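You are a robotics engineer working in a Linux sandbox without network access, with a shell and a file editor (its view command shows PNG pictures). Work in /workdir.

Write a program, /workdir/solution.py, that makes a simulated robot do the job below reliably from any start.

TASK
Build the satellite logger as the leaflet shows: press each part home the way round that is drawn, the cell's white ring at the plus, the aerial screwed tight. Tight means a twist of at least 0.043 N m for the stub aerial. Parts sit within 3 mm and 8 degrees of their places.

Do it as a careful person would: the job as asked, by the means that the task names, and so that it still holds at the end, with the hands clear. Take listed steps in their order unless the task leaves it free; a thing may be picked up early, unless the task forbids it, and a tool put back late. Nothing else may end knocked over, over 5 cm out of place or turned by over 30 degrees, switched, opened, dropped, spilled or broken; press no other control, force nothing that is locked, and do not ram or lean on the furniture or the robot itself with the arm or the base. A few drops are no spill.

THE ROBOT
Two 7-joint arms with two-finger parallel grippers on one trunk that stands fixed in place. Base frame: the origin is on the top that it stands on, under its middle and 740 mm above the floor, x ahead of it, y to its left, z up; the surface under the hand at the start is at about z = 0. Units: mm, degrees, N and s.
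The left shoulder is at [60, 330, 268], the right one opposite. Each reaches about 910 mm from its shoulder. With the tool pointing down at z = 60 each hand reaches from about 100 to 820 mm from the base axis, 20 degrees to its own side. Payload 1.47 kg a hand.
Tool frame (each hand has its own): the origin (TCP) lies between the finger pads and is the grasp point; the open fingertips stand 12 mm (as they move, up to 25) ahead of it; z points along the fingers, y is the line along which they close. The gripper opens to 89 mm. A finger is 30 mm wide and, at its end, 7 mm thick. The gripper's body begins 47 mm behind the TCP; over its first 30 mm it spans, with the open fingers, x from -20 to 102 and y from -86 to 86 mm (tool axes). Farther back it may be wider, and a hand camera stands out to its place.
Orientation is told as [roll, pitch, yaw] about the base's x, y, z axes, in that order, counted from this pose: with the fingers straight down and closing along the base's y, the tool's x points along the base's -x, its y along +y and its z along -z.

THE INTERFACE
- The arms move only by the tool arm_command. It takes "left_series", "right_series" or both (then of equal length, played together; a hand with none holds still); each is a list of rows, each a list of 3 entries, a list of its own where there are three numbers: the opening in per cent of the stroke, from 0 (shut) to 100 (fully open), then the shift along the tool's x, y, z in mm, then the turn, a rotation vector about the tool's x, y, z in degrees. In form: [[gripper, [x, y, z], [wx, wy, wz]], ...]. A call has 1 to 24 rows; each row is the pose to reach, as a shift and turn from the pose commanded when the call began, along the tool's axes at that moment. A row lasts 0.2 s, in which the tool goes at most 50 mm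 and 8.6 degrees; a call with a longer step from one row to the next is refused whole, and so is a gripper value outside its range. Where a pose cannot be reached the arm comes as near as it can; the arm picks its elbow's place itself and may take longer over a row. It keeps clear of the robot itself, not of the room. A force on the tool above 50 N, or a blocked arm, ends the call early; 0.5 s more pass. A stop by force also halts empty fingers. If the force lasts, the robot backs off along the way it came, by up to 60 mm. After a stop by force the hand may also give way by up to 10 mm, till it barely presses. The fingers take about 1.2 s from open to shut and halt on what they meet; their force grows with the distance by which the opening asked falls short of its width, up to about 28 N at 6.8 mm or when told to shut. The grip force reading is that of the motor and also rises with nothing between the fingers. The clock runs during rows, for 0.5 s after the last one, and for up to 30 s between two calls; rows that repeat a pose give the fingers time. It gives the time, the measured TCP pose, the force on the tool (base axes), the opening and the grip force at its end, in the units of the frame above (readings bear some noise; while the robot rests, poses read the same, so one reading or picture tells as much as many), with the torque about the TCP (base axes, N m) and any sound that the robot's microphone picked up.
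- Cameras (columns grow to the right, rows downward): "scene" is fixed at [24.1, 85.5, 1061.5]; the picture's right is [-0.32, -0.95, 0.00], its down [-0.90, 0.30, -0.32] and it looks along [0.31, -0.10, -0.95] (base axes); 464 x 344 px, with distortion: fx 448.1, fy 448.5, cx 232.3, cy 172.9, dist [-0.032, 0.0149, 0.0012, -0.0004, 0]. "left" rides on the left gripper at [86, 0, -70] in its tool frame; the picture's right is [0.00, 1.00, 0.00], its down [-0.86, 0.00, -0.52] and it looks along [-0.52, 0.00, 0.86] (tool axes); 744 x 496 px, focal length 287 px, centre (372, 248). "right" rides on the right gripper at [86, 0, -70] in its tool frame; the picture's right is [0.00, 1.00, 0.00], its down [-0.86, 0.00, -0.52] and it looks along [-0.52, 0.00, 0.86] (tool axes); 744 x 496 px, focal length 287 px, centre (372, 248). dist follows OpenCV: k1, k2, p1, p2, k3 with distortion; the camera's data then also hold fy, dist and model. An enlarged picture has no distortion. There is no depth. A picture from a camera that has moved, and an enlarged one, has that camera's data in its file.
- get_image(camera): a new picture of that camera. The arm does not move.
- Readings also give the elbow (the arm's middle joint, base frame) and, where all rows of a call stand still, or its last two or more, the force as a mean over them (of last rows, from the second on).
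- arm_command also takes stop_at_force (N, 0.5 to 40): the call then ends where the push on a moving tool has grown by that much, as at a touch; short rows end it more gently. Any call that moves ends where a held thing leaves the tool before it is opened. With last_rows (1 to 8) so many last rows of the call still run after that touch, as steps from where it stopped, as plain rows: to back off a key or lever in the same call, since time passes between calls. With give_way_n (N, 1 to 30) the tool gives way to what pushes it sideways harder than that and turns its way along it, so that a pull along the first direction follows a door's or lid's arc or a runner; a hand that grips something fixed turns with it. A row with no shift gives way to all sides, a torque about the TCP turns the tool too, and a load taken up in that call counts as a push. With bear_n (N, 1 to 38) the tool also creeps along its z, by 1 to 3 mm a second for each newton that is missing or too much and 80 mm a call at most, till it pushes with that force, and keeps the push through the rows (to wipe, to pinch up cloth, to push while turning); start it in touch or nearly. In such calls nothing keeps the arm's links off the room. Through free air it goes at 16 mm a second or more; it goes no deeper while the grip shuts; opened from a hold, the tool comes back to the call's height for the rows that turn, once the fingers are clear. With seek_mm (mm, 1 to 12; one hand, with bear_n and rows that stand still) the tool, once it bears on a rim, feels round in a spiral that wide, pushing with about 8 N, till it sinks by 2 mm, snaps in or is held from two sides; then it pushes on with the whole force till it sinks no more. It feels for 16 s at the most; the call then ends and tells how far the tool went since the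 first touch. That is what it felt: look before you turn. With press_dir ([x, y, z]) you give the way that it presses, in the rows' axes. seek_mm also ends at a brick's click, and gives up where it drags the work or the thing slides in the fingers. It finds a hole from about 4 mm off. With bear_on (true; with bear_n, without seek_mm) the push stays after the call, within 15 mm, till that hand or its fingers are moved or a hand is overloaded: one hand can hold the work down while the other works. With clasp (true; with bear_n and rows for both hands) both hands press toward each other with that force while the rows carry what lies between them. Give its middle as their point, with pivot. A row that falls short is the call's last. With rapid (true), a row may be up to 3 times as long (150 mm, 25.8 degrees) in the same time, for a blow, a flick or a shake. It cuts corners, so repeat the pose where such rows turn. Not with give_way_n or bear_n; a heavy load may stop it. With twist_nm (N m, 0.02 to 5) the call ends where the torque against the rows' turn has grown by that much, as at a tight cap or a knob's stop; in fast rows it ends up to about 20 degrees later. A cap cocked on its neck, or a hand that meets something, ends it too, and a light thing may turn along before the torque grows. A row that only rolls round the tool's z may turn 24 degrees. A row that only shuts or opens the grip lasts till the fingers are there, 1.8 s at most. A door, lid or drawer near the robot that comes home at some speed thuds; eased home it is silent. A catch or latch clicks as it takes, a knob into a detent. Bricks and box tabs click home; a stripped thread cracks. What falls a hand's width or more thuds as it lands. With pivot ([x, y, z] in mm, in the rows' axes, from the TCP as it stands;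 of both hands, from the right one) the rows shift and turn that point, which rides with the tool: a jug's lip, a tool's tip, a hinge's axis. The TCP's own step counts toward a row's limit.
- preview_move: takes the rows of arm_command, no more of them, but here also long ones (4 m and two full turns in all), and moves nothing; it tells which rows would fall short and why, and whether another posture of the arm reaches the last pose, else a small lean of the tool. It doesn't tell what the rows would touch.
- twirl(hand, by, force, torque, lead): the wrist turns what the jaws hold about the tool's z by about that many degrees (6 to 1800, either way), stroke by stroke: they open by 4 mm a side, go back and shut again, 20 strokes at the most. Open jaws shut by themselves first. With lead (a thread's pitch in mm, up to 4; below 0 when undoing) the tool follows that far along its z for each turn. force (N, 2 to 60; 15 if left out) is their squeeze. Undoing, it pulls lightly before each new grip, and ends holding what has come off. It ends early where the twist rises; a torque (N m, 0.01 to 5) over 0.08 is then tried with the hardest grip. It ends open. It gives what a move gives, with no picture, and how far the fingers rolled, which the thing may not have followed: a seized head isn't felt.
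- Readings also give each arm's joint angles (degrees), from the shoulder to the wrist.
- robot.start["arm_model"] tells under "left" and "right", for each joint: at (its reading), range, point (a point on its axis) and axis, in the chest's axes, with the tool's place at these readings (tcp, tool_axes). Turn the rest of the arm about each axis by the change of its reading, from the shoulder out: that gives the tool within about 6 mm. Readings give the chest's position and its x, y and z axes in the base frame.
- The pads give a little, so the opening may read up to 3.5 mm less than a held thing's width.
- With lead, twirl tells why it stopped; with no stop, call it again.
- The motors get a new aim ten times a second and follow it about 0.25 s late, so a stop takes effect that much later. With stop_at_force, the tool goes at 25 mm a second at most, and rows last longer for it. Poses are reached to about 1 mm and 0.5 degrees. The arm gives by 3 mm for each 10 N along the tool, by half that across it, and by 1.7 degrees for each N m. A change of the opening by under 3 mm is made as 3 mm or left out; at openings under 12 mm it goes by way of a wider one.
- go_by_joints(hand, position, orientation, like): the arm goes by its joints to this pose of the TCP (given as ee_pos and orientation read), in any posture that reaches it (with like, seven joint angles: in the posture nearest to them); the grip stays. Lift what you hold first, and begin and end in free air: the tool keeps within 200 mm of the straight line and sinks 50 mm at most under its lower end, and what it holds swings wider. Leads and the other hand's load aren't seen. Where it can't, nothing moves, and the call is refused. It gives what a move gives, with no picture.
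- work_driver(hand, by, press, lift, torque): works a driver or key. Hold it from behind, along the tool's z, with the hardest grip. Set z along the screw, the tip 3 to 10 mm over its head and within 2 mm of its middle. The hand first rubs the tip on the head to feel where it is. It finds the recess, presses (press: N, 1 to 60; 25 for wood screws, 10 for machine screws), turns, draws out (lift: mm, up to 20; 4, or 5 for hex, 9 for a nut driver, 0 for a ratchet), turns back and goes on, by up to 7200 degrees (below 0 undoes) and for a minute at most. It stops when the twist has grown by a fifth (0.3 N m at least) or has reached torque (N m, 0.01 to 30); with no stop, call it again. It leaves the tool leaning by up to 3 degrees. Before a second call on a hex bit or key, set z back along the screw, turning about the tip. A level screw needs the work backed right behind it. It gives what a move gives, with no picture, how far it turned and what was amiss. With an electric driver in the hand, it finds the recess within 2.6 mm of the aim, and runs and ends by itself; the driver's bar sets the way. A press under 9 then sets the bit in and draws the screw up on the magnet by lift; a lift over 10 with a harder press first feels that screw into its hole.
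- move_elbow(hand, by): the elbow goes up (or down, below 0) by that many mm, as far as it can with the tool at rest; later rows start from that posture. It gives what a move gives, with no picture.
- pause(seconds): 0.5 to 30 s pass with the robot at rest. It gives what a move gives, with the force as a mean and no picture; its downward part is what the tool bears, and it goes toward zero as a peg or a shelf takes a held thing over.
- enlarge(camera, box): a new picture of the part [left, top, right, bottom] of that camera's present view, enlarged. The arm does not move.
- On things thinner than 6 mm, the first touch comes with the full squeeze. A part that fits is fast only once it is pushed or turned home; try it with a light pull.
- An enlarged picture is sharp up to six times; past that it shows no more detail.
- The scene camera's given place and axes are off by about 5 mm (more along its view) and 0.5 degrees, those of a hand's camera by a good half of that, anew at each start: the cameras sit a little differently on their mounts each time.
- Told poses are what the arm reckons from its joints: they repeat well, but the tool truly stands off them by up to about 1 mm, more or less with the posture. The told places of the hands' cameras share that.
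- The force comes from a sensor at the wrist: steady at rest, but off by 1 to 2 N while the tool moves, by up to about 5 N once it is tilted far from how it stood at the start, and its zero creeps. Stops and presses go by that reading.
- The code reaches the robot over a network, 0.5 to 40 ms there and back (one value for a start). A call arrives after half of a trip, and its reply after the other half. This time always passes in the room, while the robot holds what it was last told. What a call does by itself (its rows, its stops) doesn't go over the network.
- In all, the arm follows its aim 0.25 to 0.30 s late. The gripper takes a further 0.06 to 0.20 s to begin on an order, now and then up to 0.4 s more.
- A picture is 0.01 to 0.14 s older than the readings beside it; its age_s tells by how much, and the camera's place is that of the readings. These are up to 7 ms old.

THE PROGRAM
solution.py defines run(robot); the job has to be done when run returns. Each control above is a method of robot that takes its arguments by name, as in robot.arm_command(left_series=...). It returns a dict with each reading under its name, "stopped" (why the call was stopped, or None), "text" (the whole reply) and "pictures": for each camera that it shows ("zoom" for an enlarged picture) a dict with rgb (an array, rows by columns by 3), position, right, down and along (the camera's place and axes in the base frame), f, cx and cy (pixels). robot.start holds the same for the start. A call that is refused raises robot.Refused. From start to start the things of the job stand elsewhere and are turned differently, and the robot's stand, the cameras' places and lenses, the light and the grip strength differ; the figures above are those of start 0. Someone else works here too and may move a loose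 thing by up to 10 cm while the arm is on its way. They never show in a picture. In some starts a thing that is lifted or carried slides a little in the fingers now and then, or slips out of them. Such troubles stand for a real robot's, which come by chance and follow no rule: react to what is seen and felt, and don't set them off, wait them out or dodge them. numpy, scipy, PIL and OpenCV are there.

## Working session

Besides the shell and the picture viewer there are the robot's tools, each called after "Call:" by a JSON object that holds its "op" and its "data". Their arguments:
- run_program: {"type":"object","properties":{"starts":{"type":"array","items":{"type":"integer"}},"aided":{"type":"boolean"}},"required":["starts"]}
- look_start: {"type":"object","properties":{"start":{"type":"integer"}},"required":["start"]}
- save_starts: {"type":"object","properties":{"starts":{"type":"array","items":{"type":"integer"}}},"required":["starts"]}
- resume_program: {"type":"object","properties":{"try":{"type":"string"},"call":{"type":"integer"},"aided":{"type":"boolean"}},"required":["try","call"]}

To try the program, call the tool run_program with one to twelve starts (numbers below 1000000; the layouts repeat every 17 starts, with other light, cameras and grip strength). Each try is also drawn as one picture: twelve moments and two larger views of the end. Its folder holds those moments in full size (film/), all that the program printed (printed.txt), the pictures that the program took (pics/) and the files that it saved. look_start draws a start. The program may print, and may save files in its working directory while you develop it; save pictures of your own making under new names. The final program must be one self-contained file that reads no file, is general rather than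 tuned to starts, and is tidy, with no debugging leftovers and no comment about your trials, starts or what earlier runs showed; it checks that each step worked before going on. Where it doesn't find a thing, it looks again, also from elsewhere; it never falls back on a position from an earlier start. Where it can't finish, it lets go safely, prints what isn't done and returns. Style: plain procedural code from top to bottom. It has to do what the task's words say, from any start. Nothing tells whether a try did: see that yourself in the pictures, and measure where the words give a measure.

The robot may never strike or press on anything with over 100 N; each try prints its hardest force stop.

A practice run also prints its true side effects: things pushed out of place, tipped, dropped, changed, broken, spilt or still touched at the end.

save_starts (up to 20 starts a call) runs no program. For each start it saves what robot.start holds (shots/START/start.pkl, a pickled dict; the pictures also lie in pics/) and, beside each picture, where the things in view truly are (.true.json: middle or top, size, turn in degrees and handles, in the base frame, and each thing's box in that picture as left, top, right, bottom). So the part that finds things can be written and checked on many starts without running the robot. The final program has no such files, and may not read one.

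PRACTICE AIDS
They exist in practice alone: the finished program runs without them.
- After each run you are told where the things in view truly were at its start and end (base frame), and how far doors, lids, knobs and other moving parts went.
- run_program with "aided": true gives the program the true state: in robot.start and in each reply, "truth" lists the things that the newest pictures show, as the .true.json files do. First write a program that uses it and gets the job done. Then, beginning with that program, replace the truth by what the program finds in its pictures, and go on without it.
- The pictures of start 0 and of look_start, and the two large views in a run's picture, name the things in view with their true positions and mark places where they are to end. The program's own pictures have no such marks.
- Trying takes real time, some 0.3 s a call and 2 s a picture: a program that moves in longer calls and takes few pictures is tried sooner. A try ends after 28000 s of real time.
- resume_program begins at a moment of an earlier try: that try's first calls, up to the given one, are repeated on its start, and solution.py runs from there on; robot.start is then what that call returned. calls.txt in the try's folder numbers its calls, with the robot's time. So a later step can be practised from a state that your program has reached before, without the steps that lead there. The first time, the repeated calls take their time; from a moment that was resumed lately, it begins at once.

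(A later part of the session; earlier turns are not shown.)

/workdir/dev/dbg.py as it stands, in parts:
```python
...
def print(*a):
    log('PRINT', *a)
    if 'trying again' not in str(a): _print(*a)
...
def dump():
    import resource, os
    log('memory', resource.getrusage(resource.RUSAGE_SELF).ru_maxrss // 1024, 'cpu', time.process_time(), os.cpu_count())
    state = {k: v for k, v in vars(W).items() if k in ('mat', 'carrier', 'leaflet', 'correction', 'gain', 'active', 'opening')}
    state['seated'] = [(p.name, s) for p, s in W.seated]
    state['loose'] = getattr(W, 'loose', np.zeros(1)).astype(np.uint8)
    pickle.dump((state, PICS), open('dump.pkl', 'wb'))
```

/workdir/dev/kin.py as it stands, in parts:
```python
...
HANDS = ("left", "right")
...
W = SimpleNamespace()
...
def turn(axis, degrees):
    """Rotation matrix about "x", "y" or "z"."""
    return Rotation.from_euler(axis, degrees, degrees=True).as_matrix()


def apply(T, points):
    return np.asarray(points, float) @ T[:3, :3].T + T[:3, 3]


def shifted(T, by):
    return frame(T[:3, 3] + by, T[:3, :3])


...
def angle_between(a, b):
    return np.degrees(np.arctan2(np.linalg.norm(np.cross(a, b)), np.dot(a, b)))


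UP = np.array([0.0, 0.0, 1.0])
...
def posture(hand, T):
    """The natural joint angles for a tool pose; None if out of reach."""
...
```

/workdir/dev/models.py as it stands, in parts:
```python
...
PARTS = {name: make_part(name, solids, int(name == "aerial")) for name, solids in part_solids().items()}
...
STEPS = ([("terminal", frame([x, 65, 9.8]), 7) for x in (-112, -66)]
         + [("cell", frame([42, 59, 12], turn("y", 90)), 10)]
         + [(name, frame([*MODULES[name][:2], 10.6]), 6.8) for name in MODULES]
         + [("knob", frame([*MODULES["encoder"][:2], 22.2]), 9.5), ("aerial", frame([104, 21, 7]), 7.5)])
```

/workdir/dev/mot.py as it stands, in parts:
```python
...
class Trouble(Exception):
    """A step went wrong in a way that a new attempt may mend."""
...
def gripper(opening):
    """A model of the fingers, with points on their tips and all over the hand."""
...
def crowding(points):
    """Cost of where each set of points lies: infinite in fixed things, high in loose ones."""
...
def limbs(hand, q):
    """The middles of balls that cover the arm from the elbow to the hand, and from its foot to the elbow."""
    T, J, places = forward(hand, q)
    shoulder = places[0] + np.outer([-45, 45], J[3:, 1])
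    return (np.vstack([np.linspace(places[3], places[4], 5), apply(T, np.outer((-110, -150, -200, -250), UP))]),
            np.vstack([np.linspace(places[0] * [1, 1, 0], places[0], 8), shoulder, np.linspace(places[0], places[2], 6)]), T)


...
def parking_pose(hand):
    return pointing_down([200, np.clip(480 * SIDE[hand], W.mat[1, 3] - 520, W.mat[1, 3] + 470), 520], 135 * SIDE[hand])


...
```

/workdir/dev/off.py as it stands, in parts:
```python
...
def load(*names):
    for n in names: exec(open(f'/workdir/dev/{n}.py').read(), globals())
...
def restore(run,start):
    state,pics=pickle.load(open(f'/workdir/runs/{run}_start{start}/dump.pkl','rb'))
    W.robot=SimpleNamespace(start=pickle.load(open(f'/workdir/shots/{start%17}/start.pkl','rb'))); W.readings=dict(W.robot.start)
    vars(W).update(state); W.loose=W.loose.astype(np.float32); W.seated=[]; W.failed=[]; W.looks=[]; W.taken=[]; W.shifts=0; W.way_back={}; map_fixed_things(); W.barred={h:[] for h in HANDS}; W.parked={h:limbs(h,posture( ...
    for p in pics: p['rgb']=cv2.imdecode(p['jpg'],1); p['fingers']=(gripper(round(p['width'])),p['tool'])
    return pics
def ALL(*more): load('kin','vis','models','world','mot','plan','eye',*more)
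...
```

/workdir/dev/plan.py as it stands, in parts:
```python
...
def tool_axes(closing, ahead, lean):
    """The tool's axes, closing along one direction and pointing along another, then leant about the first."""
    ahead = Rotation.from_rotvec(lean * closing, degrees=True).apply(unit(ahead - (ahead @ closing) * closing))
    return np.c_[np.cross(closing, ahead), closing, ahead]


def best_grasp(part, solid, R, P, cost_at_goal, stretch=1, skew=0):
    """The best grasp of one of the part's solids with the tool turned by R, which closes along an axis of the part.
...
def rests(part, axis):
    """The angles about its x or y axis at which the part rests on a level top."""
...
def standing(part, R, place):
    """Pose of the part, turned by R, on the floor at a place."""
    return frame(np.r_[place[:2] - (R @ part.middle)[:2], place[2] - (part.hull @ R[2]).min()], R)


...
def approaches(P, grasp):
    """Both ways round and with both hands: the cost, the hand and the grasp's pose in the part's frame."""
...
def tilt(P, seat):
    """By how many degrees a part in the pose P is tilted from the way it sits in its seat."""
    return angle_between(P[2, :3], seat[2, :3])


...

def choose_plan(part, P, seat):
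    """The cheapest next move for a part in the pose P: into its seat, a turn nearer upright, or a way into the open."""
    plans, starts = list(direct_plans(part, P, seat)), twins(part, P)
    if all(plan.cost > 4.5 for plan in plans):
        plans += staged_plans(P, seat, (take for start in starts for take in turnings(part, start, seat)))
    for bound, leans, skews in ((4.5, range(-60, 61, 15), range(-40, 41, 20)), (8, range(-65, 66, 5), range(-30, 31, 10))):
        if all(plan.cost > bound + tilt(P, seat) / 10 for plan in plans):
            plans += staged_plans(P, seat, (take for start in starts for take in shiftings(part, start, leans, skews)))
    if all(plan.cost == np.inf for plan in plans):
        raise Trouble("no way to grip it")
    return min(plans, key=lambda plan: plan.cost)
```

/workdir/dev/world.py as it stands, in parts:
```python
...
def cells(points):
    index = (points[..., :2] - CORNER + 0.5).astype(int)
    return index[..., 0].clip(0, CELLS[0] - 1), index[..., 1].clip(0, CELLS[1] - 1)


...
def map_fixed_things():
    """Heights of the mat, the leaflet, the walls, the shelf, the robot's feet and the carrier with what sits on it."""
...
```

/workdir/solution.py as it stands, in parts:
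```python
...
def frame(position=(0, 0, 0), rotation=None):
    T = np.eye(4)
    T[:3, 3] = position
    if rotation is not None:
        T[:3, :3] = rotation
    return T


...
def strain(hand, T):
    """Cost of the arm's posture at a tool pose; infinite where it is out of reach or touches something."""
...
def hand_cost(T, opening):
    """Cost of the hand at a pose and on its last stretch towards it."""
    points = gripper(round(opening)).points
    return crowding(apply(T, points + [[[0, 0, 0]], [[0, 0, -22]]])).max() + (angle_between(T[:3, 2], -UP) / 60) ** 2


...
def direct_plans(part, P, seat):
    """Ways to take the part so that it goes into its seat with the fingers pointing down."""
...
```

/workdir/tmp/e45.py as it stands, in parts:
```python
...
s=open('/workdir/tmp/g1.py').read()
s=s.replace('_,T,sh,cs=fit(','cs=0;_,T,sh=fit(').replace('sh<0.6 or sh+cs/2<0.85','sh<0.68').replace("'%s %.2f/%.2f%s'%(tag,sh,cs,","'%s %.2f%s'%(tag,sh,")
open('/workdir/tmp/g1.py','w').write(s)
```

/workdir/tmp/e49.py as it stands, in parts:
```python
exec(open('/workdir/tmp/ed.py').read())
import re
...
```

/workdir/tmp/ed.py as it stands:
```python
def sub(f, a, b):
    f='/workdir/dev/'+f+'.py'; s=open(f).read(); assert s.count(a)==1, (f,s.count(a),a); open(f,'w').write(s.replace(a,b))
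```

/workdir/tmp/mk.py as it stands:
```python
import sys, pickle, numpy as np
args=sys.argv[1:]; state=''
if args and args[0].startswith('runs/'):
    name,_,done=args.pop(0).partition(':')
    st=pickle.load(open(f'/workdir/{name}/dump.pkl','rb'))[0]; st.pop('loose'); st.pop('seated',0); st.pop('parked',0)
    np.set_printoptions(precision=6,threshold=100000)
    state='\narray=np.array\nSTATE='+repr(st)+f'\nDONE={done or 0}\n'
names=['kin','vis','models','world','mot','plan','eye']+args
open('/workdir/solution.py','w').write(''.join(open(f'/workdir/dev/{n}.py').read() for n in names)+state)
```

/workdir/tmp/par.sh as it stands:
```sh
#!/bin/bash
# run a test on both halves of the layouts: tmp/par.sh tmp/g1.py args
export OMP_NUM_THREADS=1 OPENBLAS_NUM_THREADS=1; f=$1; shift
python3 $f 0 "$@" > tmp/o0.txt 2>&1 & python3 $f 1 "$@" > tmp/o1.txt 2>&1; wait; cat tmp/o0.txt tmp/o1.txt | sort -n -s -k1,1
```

```bash
cd /workdir; python3 - <<'E'
exec(open('/workdir/tmp/ed.py').read())
sub('plan','''def choose_plan(part, P, seat):
    """The cheapest next move for a part in the pose P: into its seat, a turn nearer upright, or a way into the open."""
''','''def next_moves(part, P, seat):
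    """Plans for a part in the pose P: into its seat, else a turn nearer upright, else a way into the open."""
''')
sub('plan','''    if all(plan.cost == np.inf for plan in plans):
        raise Trouble("no way to grip it")
    return min(plans, key=lambda plan: plan.cost)
''','''    return [plan for plan in plans if plan.cost < np.inf]


def choose_plan(part, P, seat):
    """The cheapest next move; where there is none, the fingers may go deeper, till they touch what the part lies on."""
    for deeper in (0, 2.4):
        plans = next_moves(part, shifted(P, deeper * UP), seat)
        if plans:
            plan = min(plans, key=lambda plan: plan.cost)
            plan.start = shifted(plan.start, -deeper * UP)
            return plan
    raise Trouble("no way to grip it")
''')
E
cat > tmp/u3.py <<'E'
exec(open('dev/off.py').read()); ALL('find')
def log(*a): pass
pics=restore('044',110); st,out=pickle.load(open('tmp/u2.pkl','rb')); vars(W).update(st); W.seated=[(PARTS[n],s) for n,s,_ in STEPS[:8]]; map_fixed_things()
part=PARTS['memory']; seat=W.carrier@STEPS[8][1]
def say(pl): 
    T=pl.start@pl.grasp; tips=apply(T,gripper(round(pl.size)).tips)
    return '%s %s c%.1f lean %.0f skew %.0f axis %d z %s size %s pos %s room %.1f'%(pl.hand,pl.kind,pl.cost,angle_between(T[:3,2],-UP),np.degrees(np.arccos(np.abs(pl.grasp[:3,1]).max().clip(0,1))),np.abs(pl.grasp[:3,1]).argmax(),T[:3,2],getattr(pl,'size',0),T[:3,3],(tips[:,2]-W.fixed[cells(tips)]).min())
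for P,W.loose in out[1::2]:
    t=time.time()
    try: pl=choose_plan(part,P,seat); print(P[:3,3],say(pl),'%.0fs'%(time.time()-t))
    except Trouble: print(P[:3,3],'NONE')
E
python3 tmp/u3.py
cat > tmp/u4.py <<'E'
# random landing places: how often is there no plan?
import sys
exec(open('dev/off.py').read()); ALL('find')
def log(*a): pass
half=int(sys.argv[1]); rng=np.random.default_rng(half+int(sys.argv[3]) if len(sys.argv)>3 else half); t0=time.time(); res=[]
runs=[('044',110),('046',1006),('047',1019),('044',98),('046',1004),('047',1017),('043',96),('044',97)][half::2]
while time.time()-t0<float(sys.argv[2]):
    run=runs[rng.integers(len(runs))]
    state=pickle.load(open(f'/workdir/runs/{run[0]}_start{run[1]}/dump.pkl','rb'))[0]
    W.robot=SimpleNamespace(start=pickle.load(open(f'/workdir/shots/{run[1]%17}/start.pkl','rb'))); W.readings=dict(W.robot.start); vars(W).update(state)
    W.loose=0*W.loose.astype(np.float32); W.failed=[]; W.looks=[]; W.taken=[]; W.shifts=0; W.barred={h:[] for h in HANDS}
    k=rng.integers(13); W.seated=[(PARTS[n],s) for n,s,_ in STEPS[:k]]; map_fixed_things(); W.parked={h:limbs(h,posture(h,parking_pose(h))) for h in HANDS}
    part=PARTS[STEPS[k][0]]; seat=W.carrier@STEPS[k][1]; n=0
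    while n<5:
        axis=1 if part.round else rng.integers(2); angle=rng.choice(rests(part,axis)); R=turn('z',rng.uniform(0,360))@turn('xy'[axis],angle)
        place=apply(W.mat,[rng.uniform(-260,185),rng.uniform(-420,420),0])
        if place[0]<60: continue
        P=standing(part,R,place); pts=apply(P,np.vstack([part.edges[:,:3],part.faces[:,:3]])); under=W.fixed[cells(pts)]
        floor=W.floor[cells(place)]; P=shifted(P,floor*UP)
        if (pts[:,2]+floor-under).min()<-0.3: continue
        n+=1; t=time.time(); d=0
        try:
            pl=choose_plan(part,P,seat); r='%s %.1f'%(pl.kind,pl.cost)
            if pl.cost>9+tilt(P,seat)/10 or time.time()-t>3: r+=' deeper' if not next_moves(part,P,seat) else ''
        except Trouble: r='NONE'
        print(run[1],part.name,'floor %d'%floor,'base',place[:2].round(),'mat',apply(np.linalg.inv(W.mat),place)[:2].round(),'carrier',apply(np.linalg.inv(W.carrier),place)[:2].round(),'tilt %.0f'%tilt(P,seat),r,flush=True)
E
tmp/par.sh tmp/u4.py 300 > tmp/u4.txt; wc -l tmp/u4.txt; grep -E "NONE|deeper" tmp/u4.txt; grep -c "floor 31" tmp/u4.txt
```

```text
[430.43 174.79   8.46] left shift c5.6 lean 0 skew 0 axis 0 z [-0.    0.01 -1.  ] size 24.0 pos [430.44 174.65  32.52] room -1.1 8s
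[430.7  174.91   8.59] left shift c5.3 lean 0 skew 0 axis 0 z [ 0. -0. -1.] size 24.0 pos [430.7  174.99  31.9 ] room -1.7 8s
[431.22 174.72   7.19] NONE
[430.4  174.66   8.45] left shift c5.6 lean 0 skew 0 axis 0 z [-0.  0. -1.] size 24.0 pos [430.41 174.54  32.51] room -1.1 8s
255 tmp/u4.txt
98 sensor floor 8 base [ 267. -161.] mat [ -21. -143.] carrier [145.  16.] tilt 45 NONE
98 display floor 0 base [130. 269.] mat [-157.  287.] carrier [-280. -134.] tilt 30 NONE
1004 display floor 0 base [ 78. 238.] mat [-260.  205.] carrier [-204. -234.] tilt 30 NONE
17
```

```bash
cd /workdir; cat > dev/t16.py <<'E'
# dev only: lays chosen modules with their plug in the gap behind the mat before mounting them
STEPS = [s for s in STEPS if s[0] in ('memory', 'charger', 'sensor')]
GAP = {'memory': 90, 'charger': -80, 'sensor': 20}
def choose_plan(part, P, seat, _choose=choose_plan):
    if part.name in GAP:
        best = None
        for plan in direct_plans(part, P, seat):
            if plan.cost == np.inf or abs(plan.grasp[0, 1]) < 0.9: continue
            for yaw in (90, -90):
                goal = W.mat @ frame([145.0, GAP[part.name], 8.3], turn('z', yaw))
                low = apply(goal @ plan.grasp, gripper(round(plan.size + 8)).tips)[:, 2].min()
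                goal = shifted(goal, max(0, 8.8 - low) * UP)
                cost = plan.cost + hand_cost(goal @ plan.grasp, plan.size + 8) + strain(plan.hand, goal @ plan.grasp)
                if cost < np.inf and (best is None or cost < best.cost):
                    best = SimpleNamespace(**{**vars(plan), 'cost': cost, 'goal': goal, 'kind': 'shift'})
        del GAP[part.name]
        log('TEST GAP', part.name, best and best.goal[:3, 3])
        if best: return best
    plan = _choose(part, P, seat)
    tips = apply(plan.start @ plan.grasp, gripper(round(plan.size)).tips)
    log('room', (tips[:, 2] - W.fixed[cells(tips)]).min(), P[:3, 3])
    return plan
E
python3 tmp/mk.py find dbg job t16; python3 -c "import ast;ast.parse(open('solution.py').read())"
```

```text
(no output)
```

Call:
{"op": "run_program", "data": {"starts": [2014,1033], "aided": true}}

```text
start 2014: the program ran to its end; ended at 640 s after 356 calls; force stops 0; side effects: none; picture: runs/050_start2014/film.png
truly, at the start (base frame, mm): carrier board middle [258.0, 82.0, 29.0], turned -90.0 degrees; logger controller middle [73.0, 153.0, 6.0], turned 173.0 degrees; logger display middle [203.0, 327.0, 18.0], turned -90.0 degrees; satellite receiver middle [238.0, 386.0, 16.0], turned 178.0 degrees; motion sensor middle [283.0, 257.0, 18.0], turned -90.0 degrees; memory module middle [96.0, 440.0, 6.0], turned 70.0 degrees; radio module middle [303.0, 439.0, 15.0], turned 5.0 degrees; menu encoder middle [254.0, -148.0, 16.0], turned 17.0 degrees; screw terminal middle [399.0, 120.0, 15.0], turned 107.0 degrees; menu knob middle [157.0, -116.0, 16.0], turned -153.0 degrees; stub aerial middle [273.0, -233.0, 36.0], turned -90.0 degrees; logger cell middle [334.0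, -191.0, 19.0], turned -109.0 degrees; leaflet middle [542.0, 99.0, 133.0], turned -90.0 degrees; logger work board middle [288.0, 82.0, 9.0], turned -90.0 degrees
truly, at the end (base frame, mm): carrier board middle [258.0, 82.0, 29.0], turned -90.0 degrees; logger controller middle [68.0, 154.0, 6.0], turned 174.0 degrees; logger display middle [203.0, 327.0, 18.0], turned -90.0 degrees; satellite receiver middle [238.0, 386.0, 16.0], turned 178.0 degrees; motion sensor middle [272.0, 62.0, 39.0], turned -90.0 degrees; memory module middle [216.0, 164.0, 40.0], turned -90.0 degrees; radio module middle [303.0, 439.0, 15.0], turned 5.0 degrees; charging module middle [214.0, 0.0, 40.0], turned -89.0 degrees; menu encoder middle [255.0, -148.0, 16.0], turned 17.0 degrees; screw terminal middle [399.0, 120.0, 15.0], turned 107.0 degrees; screw terminal middle [261.0, -268.0, 15.0], turned 105.0 degrees; menu knob middle [157.0, -116.0, 16.0], turned -153.0 degrees; stub aerial middle [273.0, -233.0, 36.0], turned -90.0 degrees; logger cell middle [334.0, -191.0, 19.0], turned -109.0 degrees; logger work board middle [288.0, 82.0, 9.0], turned -90.0 degrees; leaflet middle [542.0, 99.0, 133.0], turned -90.0 degrees

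start 1033: the program ran to its end; ended at 611 s after 336 calls; force stops 0; side effects: none; picture: runs/050_start1033/film.png
truly, at the start (base frame, mm): carrier board middle [258.0, -18.0, 29.0], turned -90.0 degrees; logger controller middle [70.0, 239.0, 6.0], turned 94.0 degrees; logger display middle [203.0, 227.0, 18.0], turned -90.0 degrees; satellite receiver middle [333.0, 266.0, 16.0], turned 134.0 degrees; motion sensor middle [283.0, 157.0, 18.0], turned -90.0 degrees; memory module middle [123.0, 38.0, 6.0], turned -31.0 degrees; radio module middle [76.0, 110.0, 7.0], turned -178.0 degrees; charging module middle [249.0, -373.0, 14.0], turned -161.0 degrees; menu encoder middle [296.0, -369.0, 16.0], turned 134.0 degrees; screw terminal middle [384.0, -47.0, 15.0], turned 171.0 degrees; screw terminal middle [366.0, -343.0, 15.0], turned -117.0 degrees; menu knob middle [390.0, -294.0, 16.0], turned -105.0 degrees; stub aerial middle [273.0, -333.0, 36.0], turned -90.0 degrees; logger cell middle [344.0, -243.0, 21.0], turned -90.0 degrees; leaflet middle [549.0, -87.0, 133.0], turned -92.0 degrees; logger work board middle [288.0, -18.0, 9.0], turned -90.0 degrees
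truly, at the end (base frame, mm): carrier board middle [258.0, -18.0, 29.0], turned -90.0 degrees; logger controller middle [70.0, 239.0, 6.0], turned 94.0 degrees; logger display middle [203.0, 227.0, 18.0], turned -90.0 degrees; satellite receiver middle [333.0, 266.0, 16.0], turned 134.0 degrees; motion sensor middle [272.0, -38.0, 39.0], turned -90.0 degrees; memory module middle [216.0, 64.0, 40.0], turned -90.0 degrees; radio module middle [76.0, 110.0, 7.0], turned -178.0 degrees; charging module middle [214.0, -100.0, 40.0], turned -90.0 degrees; menu encoder middle [296.0, -369.0, 16.0], turned 134.0 degrees; screw terminal middle [385.0, -47.0, 15.0], turned 171.0 degrees; screw terminal middle [366.0, -343.0, 15.0], turned -117.0 degrees; menu knob middle [390.0, -294.0, 16.0], turned -105.0 degrees; stub aerial middle [273.0, -333.0, 36.0], turned -90.0 degrees; logger cell middle [344.0, -243.0, 21.0], turned -90.0 degrees; logger work board middle [288.0, -18.0, 9.0], turned -90.0 degrees; leaflet middle [549.0, -87.0, 133.0], turned -92.0 degrees
```

```bash
cd /workdir; for r in 050_start2014 050_start1033; do echo == $r; grep -E "TEST|room|plan|inspect|PRINT|DONE|  ! | at | shut | pre " runs/$r/log.txt | cut -c1-170; done
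```

```text
== 050_start2014
[69 156] inspect sensor [282.55 256.71  19.43] [282.77 256.62  19.17] evidence 0.84 tilt 0.14
[69 156] TEST GAP sensor None
[69 156] room 8.09 [282.76 256.61  20.6 ]
[69 156] plan sensor left seat 0.77 lean 0.14 to tilt 0.13 [271.34  62.09  42.11]
[73 166] pre [-0.4 -0.2 -0.1  0.  -0.3  0. ] 0.78
[79 172] at [ 0.  -0.3 -0.4 -0.2  0.2 -0. ] p [282.8 257.   42. ] f [ 0.  -0.4  0.1] tq [0.07, 0.0, 0.0] w 31.2
[80 174] shut p [282.8 257.   42. ] f [ 0.1 -0.4  0.4] tq [0.05, -0.01, 0.01] w 22.0 22.0
[97 192]    ! arm_command None heard: snap
[101 195] DONE sensor
[114 230] inspect memory [ 94.61 438.85   8.51] [ 94.8  439.02   8.38] evidence 0.92 tilt 0.42
[114 230] TEST GAP memory None
[114 230] room 2.25 [ 95.78 438.66   8.74]
[114 230] plan memory left shift 6.71 lean 30.0 to tilt 0.42 [386.33  70.8   16.36]
[119 244] pre [ 1.  -0.1 -0.5  0.1  0.2 -0. ] 0.93
[125 250] at [-0.8  0.2 -0.4 -0.1  0.1  0. ] p [ 97.7 443.   32.2] f [-0.9  0.   0. ] tq [0.0, -0.11, 0.06] w 38.8
[126 252] shut p [ 97.8 443.3  31.7] f [-1.2 -0.3 -0.1] tq [0.04, -0.15, 0.08] w 30.0 30.0
[151 283] inspect memory [387.51  69.69  15.42] [387.15  68.55  16.22] evidence 0.91 tilt 0.22
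[151 283] room 4.02 [386.47  69.34  16.57]
[151 283] plan memory left seat 0.82 lean 0.22 to tilt 0.0 [215.6  163.55  42.1 ]
[156 297] pre [ 0.  -0.  -0.1 -0.1 -0.3 -0. ] 0.92
[162 303] at [-0.8 -0.   0.3  0.2  0.1  0.2] p [385.9  68.8  37. ] f [-0.4 -0.5 -0.1] tq [0.1, -0.07, 0.0] w 39.2
[163 304] shut p [385.8  68.8  37. ] f [-0.2 -0.5 -0.1] tq [0.08, -0.03, 0.0] w 30.0 30.0
[194 337]    ! arm_command None heard: snap
[198 340] DONE memory
[208 362] inspect charger [ 73.07 147.82   6.89] [ 74.72 167.28   6.98] evidence 0.66 tilt 3.54
[208 362] TEST GAP charger None
[208 362] room 1.73 [ 74.8  166.76   8.06]
[208 362] plan charger left shift 6.59 lean 30.0 to tilt 3.54 [338.49 258.81  16.75]
[215 383] pre [ 0.4 -0.7 -0.2 -0.2 -0.2 -0.3] 0.54
[221 389]    ! arm_command stopped in row 3 (left hand): the force on the tool changed by as much as was asked; the commanded pose now li 
[221 389] at [ 0.7 -0.8 -6.  -0.   0.1 -0. ] p [ 79.4 166.2  37.1] f [-0.5  0.4  2. ] tq [-0.08, -0.08, 0.04] w 32.8
[221 389] PRINT charger: the fingers met something; trying again
[234 409] inspect charger [ 74.72 167.28   6.98] [ 70.88 164.21   6.88] evidence 0.5 tilt 42.56
[274 498] inspect charger [235.26 387.23  20.32] [233.78 381.14  16.55] evidence 0.51 tilt 4.99
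[283 517] inspect charger [299.74 444.24  15.05] [303.35 441.75  16.56] evidence 0.31 tilt 38.18
[294 540] inspect charger [ 142.98 -259.06    6.25] [ 142.04 -256.93    7.77] evidence 0.77 tilt 0.53
[294 540] room 2.06 [ 142.56 -256.99    8.85]
[294 540] plan charger left shift 10.53 lean 45.0 to tilt 0.53 [372.79 -85.52  16.37]
[301 564] pre [-0.4 -0.  -0.1  0.  -0.1  0.2] 0.54
[303 567] at [-0.1 -0.6 -0.5 -0.  -0.2  0.5] p [ 145.  -256.7   31.5] f [-0.7  1.2  0.2] tq [-0.07, -0.1, 0.13] w 35.2
[304 568] shut p [ 144.6 -256.8   31.8] f [-1.9  1.1  1.1] tq [-0.09, -0.05, 0.13] w 20.4 19.7
[327 602] inspect charger [373.04 -85.75  15.81] [372.85 -83.66  15.63] evidence 0.79 tilt 0.62
[327 602] room 4.04 [372.67 -83.17  16.71]
[327 602] plan charger left seat 0.42 lean 0.62 to tilt 0.0 [214.84  -0.52  42.1 ]
[331 611] pre [-0.  -0.1 -0.  -0.   0.4  0. ] 0.91
[335 615] at [ 0.2 -0.8  0.   0.5  0.   0.1] p [372.6 -82.5  37.7] f [-0.8 -0.8 -0.2] tq [0.13, -0.14, 0.02] w 33.2
[336 617] shut p [372.6 -82.6  37.8] f [-0.7 -0.9 -0.1] tq [0.11, -0.13, 0.01] w 24.4 24.3
[350 633]    ! arm_command None heard: snap
[354 636] DONE charger
== 050_start1033
[67 154] inspect sensor [282.86 156.4   20.81] [282.7  156.32  18.89] evidence 0.84 tilt 0.51
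[67 154] TEST GAP sensor None
[67 154] room 7.68 [282.68 156.33  20.31]
[67 154] plan sensor right seat 0.48 lean 0.51 to tilt 0.12 [271.69 -38.77  42.12]
[71 163] pre [-0.   0.2 -0.1  0.   0.2  0.1] 0.75
[77 170] at [-0.1  0.3 -0.3  0.   0.2  0.1] p [283.2 156.3  41.7] f [0.5 0.2 0. ] tq [-0.02, 0.08, 0.0] w 31.3
[78 171] shut p [283.  156.3  41.6] f [0.7 0.2 0. ] tq [-0.02, 0.11, 0.0] w 22.0 22.0
[96 192]    ! arm_command None heard: snap
[100 195] DONE sensor
[111 220] inspect memory [122.1   38.07   8.36] [123.12  37.73   8.76] evidence 0.89 tilt 0.27
[111 220] TEST GAP memory None
[111 220] room 2.78 [122.58  36.83   9.12]
[111 220] plan memory left shift 5.51 lean 15.0 to tilt 0.27 [337.47 157.1   16.33]
[119 241] pre [ 1.6  1.4 -0.2 -0.   0.4  0.1] 0.89
[125 248] at [-0.7  0.3 -0.7  0.3  0.1  0. ] p [124.7  36.9  31.9] f [-0.3 -0.1  0.5] tq [0.0, -0.06, -0.01] w 39.7
[126 250] shut p [124.7  36.9  31.9] f [-0.2 -0.3  0.8] tq [0.01, -0.04, -0.01] w 29.9 30.0
[151 284] inspect memory [337.62 157.53  16.23] [336.86 157.54  16.5 ] evidence 0.92 tilt 0.66
[151 284] room 4.12 [336.34 156.64  16.86]
[151 284] plan memory left seat 0.39 lean 0.66 to tilt 0.0 [215.83  63.32  42.1 ]
[155 294] pre [0.1 0.8 0.  0.2 0.1 0.1] 0.9
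[161 300] at [-0.4 -0.3  0.4  0.  -0.3 -0. ] p [336.8 157.7  37.3] f [-0.4 -0.1  0.3] tq [0.0, -0.07, 0.0] w 39.1
[162 302] shut p [336.8 157.7  37.3] f [-0.4  0.2  0.4] tq [-0.03, -0.06, 0.0] w 29.9 30.0
[199 340]    ! arm_command None heard: snap
[203 344] DONE memory
[215 371] inspect charger [ 247.26 -373.39   16.21] [ 248.5  -373.17   16.15] evidence 0.76 tilt 1.39
[215 371] TEST GAP charger None
[215 371] room 3.0 [ 248.76 -373.64   17.22]
[215 371] plan charger left shift 8.78 lean 10.06 to tilt 1.39 [ 378.46 -182.28   16.48]
[222 401] pre [-0.6 -0.   0.   0.1  0.1  0.2] 0.33
[222 401] PRINT charger: it no longer lies where it was; trying again
[237 424] inspect charger [ 248.5  -373.17   16.15] [ 248.66 -373.58   15.91] evidence 0.76 tilt 0.61
[237 424] room 3.09 [ 248.9  -374.04   17.  ]
[237 424] plan charger left shift 11.0 lean 15.01 to tilt 0.61 [ 378.25 -182.46   16.38]
[246 456] pre [-0.8  0.  -0.1 -0.2  0.2  0.2] 0.28
[246 456] PRINT charger: it no longer lies where it was; trying again
[263 489] inspect charger [ 248.66 -373.58   15.91] [ 248.73 -373.04   15.73] evidence 0.81 tilt 0.84
[263 489] room 2.76 [ 248.97 -373.52   16.8 ]
[263 489] plan charger left shift 12.82 lean 10.01 to tilt 0.84 [ 378.45 -182.29   16.39]
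[271 522] pre [-2.  -0.2  0.1  0.1 -0.1  0.3] 0.75
[277 528] at [ 0.1  0.2 -0.4 -0.2  0.5  0. ] p [ 251.1 -371.3   39.3] f [-0.1 -0.1 -0.1] tq [0.01, -0.04, 0.0] w 37.7
[278 529] shut p [ 251.2 -371.4   38.2] f [-0.3 -0.2 -0.2] tq [0.02, -0.06, 0.01] w 28.7 19.7
[301 560] inspect charger [ 377.84 -182.86   19.83] [ 379.15 -184.26   15.59] evidence 0.69 tilt 2.4
[301 560] room 3.98 [ 379.62 -184.54   16.65]
[301 560] plan charger right seat 0.58 lean 2.4 to tilt 0.0 [215.17 -99.71  42.1 ]
[309 581] pre [ 1.6 -0.5  0.1  0.6  1.1 -0.1] 0.82
[311 584] at [ 0.3  0.1 -0.7 -0.4  0.3  0.2] p [ 379.  -185.2   39.3] f [0.3 0.2 0.5] tq [-0.02, 0.04, 0.01] w 32.8
[312 585] shut p [ 379.  -185.2   39.3] f [0.6 0.2 0.7] tq [-0.04, 0.06, 0.02] w 24.4 24.3
[330 604]    ! arm_command None heard: snap
[334 608] DONE charger
```

```bash
cd /workdir; cat > dev/t16.py <<'E'
# dev only: lays chosen modules with their plug in the gap behind the mat before mounting them
STEPS = [s for s in STEPS if s[0] in ('memory', 'sensor')]
GAP = {'memory': 90, 'sensor': -20}
def choose_plan(part, P, seat, _choose=choose_plan):
    if part.name in GAP:
        best = None
        for yaw, lean, z in product((90, -90), (-30, -15, 0, 15, 30), (10, 12, 14)):
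            goal = W.mat @ frame([145.5, GAP[part.name], z], turn('z', yaw))
            grasp = best_grasp(part, part.grip, tool_axes(np.eye(3)[0], -UP, lean), P, lambda tips: crowding(apply(goal, tips)))
            for cost, hand, G in approaches(P, grasp):
                cost += hand_cost(goal @ G, grasp.size + 8) + strain(hand, goal @ G) + z / 2
                if cost < np.inf and (best is None or cost < best.cost):
                    best = SimpleNamespace(cost=cost, hand=hand, start=P, grasp=G, size=grasp.size, opening=grasp.opening, goal=goal, kind='shift')
        log('TEST GAP', part.name, best and (best.goal[:3, 3], best.cost))
        if best and best.cost < 14:
            del GAP[part.name]
            return best
    plan = _choose(part, P, seat)
    tips = apply(plan.start @ plan.grasp, gripper(round(plan.size)).tips)
    log('room', (tips[:, 2] - W.fixed[cells(tips)]).min(), P[:3, 3])
    return plan
E
cat > tmp/u5.py <<'E'
exec(open('dev/off.py').read()); ALL('find','t16')
def log(*a): print(*a)
for s,items in ((2014,[('sensor',[282.76,256.61,20.6],-90),('memory',[386.47,69.34,16.57],0),('memory',[95.8,438.7,8.7],70)]),(1033,[('sensor',[282.68,156.33,20.3],-90),('memory',[122.6,36.8,9.1],-31)])):
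    restore('050',s)
    for n,p,yaw in items:
        GAP.update(memory=90,sensor=-20); seat=W.carrier@[x for x in STEPS if x[0]==n][0][1]
        choose_plan(PARTS[n],frame(p,turn('z',yaw)),seat)
E
python3 tmp/u5.py
```

```text
TEST GAP sensor (array([431.94,  62.71,  12.03]), np.float64(7.437639389083433))
TEST GAP memory (array([431.96, 172.71,  12.01]), np.float64(7.148906014760414))
TEST GAP memory None
room 2.2864956449064735 [ 95.8 438.7   8.7]
TEST GAP sensor (array([431.94, -38.42,  12.  ]), np.float64(7.161102178609112))
TEST GAP memory (array([431.97,  71.58,  10.01]), np.float64(8.515123587579367))
```

```bash
cd /workdir; python3 tmp/mk.py find dbg job t16
```

```text
(no output)
```

Call:
{"op": "run_program", "data": {"starts": [2014,1033], "aided": true}}

```text
start 2014: the program ran to its end; ended at 970 s after 567 calls; force stops 0; side effects: none; picture: runs/051_start2014/film.png
truly, at the start (base frame, mm): carrier board middle [258.0, 82.0, 29.0], turned -90.0 degrees; logger controller middle [73.0, 153.0, 6.0], turned 173.0 degrees; logger display middle [203.0, 327.0, 18.0], turned -90.0 degrees; satellite receiver middle [238.0, 386.0, 16.0], turned 178.0 degrees; motion sensor middle [283.0, 257.0, 18.0], turned -90.0 degrees; memory module middle [96.0, 440.0, 6.0], turned 70.0 degrees; radio module middle [303.0, 439.0, 15.0], turned 5.0 degrees; menu encoder middle [254.0, -148.0, 16.0], turned 17.0 degrees; screw terminal middle [399.0, 120.0, 15.0], turned 107.0 degrees; menu knob middle [157.0, -116.0, 16.0], turned -153.0 degrees; stub aerial middle [273.0, -233.0, 36.0], turned -90.0 degrees; logger cell middle [334.0, -191.0, 19.0], turned -109.0 degrees; leaflet middle [542.0, 99.0, 133.0], turned -90.0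 degrees; logger work board middle [288.0, 82.0, 9.0], turned -90.0 degrees
truly, at the end (base frame, mm): carrier board middle [258.0, 82.0, 29.0], turned -90.0 degrees; logger controller middle [73.0, 153.0, 6.0], turned 173.0 degrees; logger display middle [203.0, 327.0, 18.0], turned -90.0 degrees; satellite receiver middle [238.0, 386.0, 16.0], turned 178.0 degrees; motion sensor middle [272.0, 62.0, 40.0], turned -90.0 degrees; memory module middle [216.0, 164.0, 40.0], turned -90.0 degrees; radio module middle [303.0, 439.0, 15.0], turned 5.0 degrees; charging module middle [143.0, -257.0, 6.0], turned -105.0 degrees; menu encoder middle [255.0, -148.0, 16.0], turned 17.0 degrees; screw terminal middle [399.0, 120.0, 15.0], turned 107.0 degrees; screw terminal middle [261.0, -268.0, 15.0], turned 105.0 degrees; menu knob middle [157.0, -116.0, 16.0], turned -153.0 degrees; stub aerial middle [273.0, -233.0, 36.0], turned -90.0 degrees; logger cell middle [334.0, -191.0, 19.0], turned -109.0 degrees; logger work board middle [288.0, 82.0, 9.0], turned -90.0 degrees; leaflet middle [544.0, 100.0, 133.0], turned -90.0 degrees

start 1033: the program ran to its end; ended at 727 s after 434 calls; force stops 0; side effects: none; picture: runs/051_start1033/film.png
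truly, at the start (base frame, mm): carrier board middle [258.0, -18.0, 29.0], turned -90.0 degrees; logger controller middle [70.0, 239.0, 6.0], turned 94.0 degrees; logger display middle [203.0, 227.0, 18.0], turned -90.0 degrees; satellite receiver middle [333.0, 266.0, 16.0], turned 134.0 degrees; motion sensor middle [283.0, 157.0, 18.0], turned -90.0 degrees; memory module middle [123.0, 38.0, 6.0], turned -31.0 degrees; radio module middle [76.0, 110.0, 7.0], turned -178.0 degrees; charging module middle [249.0, -373.0, 14.0], turned -161.0 degrees; menu encoder middle [296.0, -369.0, 16.0], turned 134.0 degrees; screw terminal middle [384.0, -47.0, 15.0], turned 171.0 degrees; screw terminal middle [366.0, -343.0, 15.0], turned -117.0 degrees; menu knob middle [390.0, -294.0, 16.0], turned -105.0 degrees; stub aerial middle [273.0, -333.0, 36.0], turned -90.0 degrees; logger cell middle [344.0, -243.0, 21.0], turned -90.0 degrees; leaflet middle [549.0, -87.0, 133.0], turned -92.0 degrees; logger work board middle [288.0, -18.0, 9.0], turned -90.0 degrees
truly, at the end (base frame, mm): carrier board middle [258.0, -18.0, 29.0], turned -90.0 degrees; logger controller middle [70.0, 239.0, 6.0], turned 94.0 degrees; logger display middle [203.0, 227.0, 18.0], turned -90.0 degrees; satellite receiver middle [333.0, 266.0, 16.0], turned 134.0 degrees; motion sensor middle [272.0, -38.0, 39.0], turned -90.0 degrees; memory module middle [216.0, 64.0, 40.0], turned -90.0 degrees; radio module middle [76.0, 110.0, 7.0], turned -178.0 degrees; charging module middle [249.0, -373.0, 14.0], turned -161.0 degrees; menu encoder middle [296.0, -369.0, 16.0], turned 134.0 degrees; screw terminal middle [384.0, -47.0, 15.0], turned 171.0 degrees; screw terminal middle [366.0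, -344.0, 15.0], turned -117.0 degrees; menu knob middle [390.0, -294.0, 16.0], turned -105.0 degrees; stub aerial middle [273.0, -333.0, 36.0], turned -90.0 degrees; logger cell middle [344.0, -243.0, 21.0], turned -90.0 degrees; logger work board middle [288.0, -18.0, 9.0], turned -90.0 degrees; leaflet middle [549.0, -87.0, 133.0], turned -92.0 degrees
```

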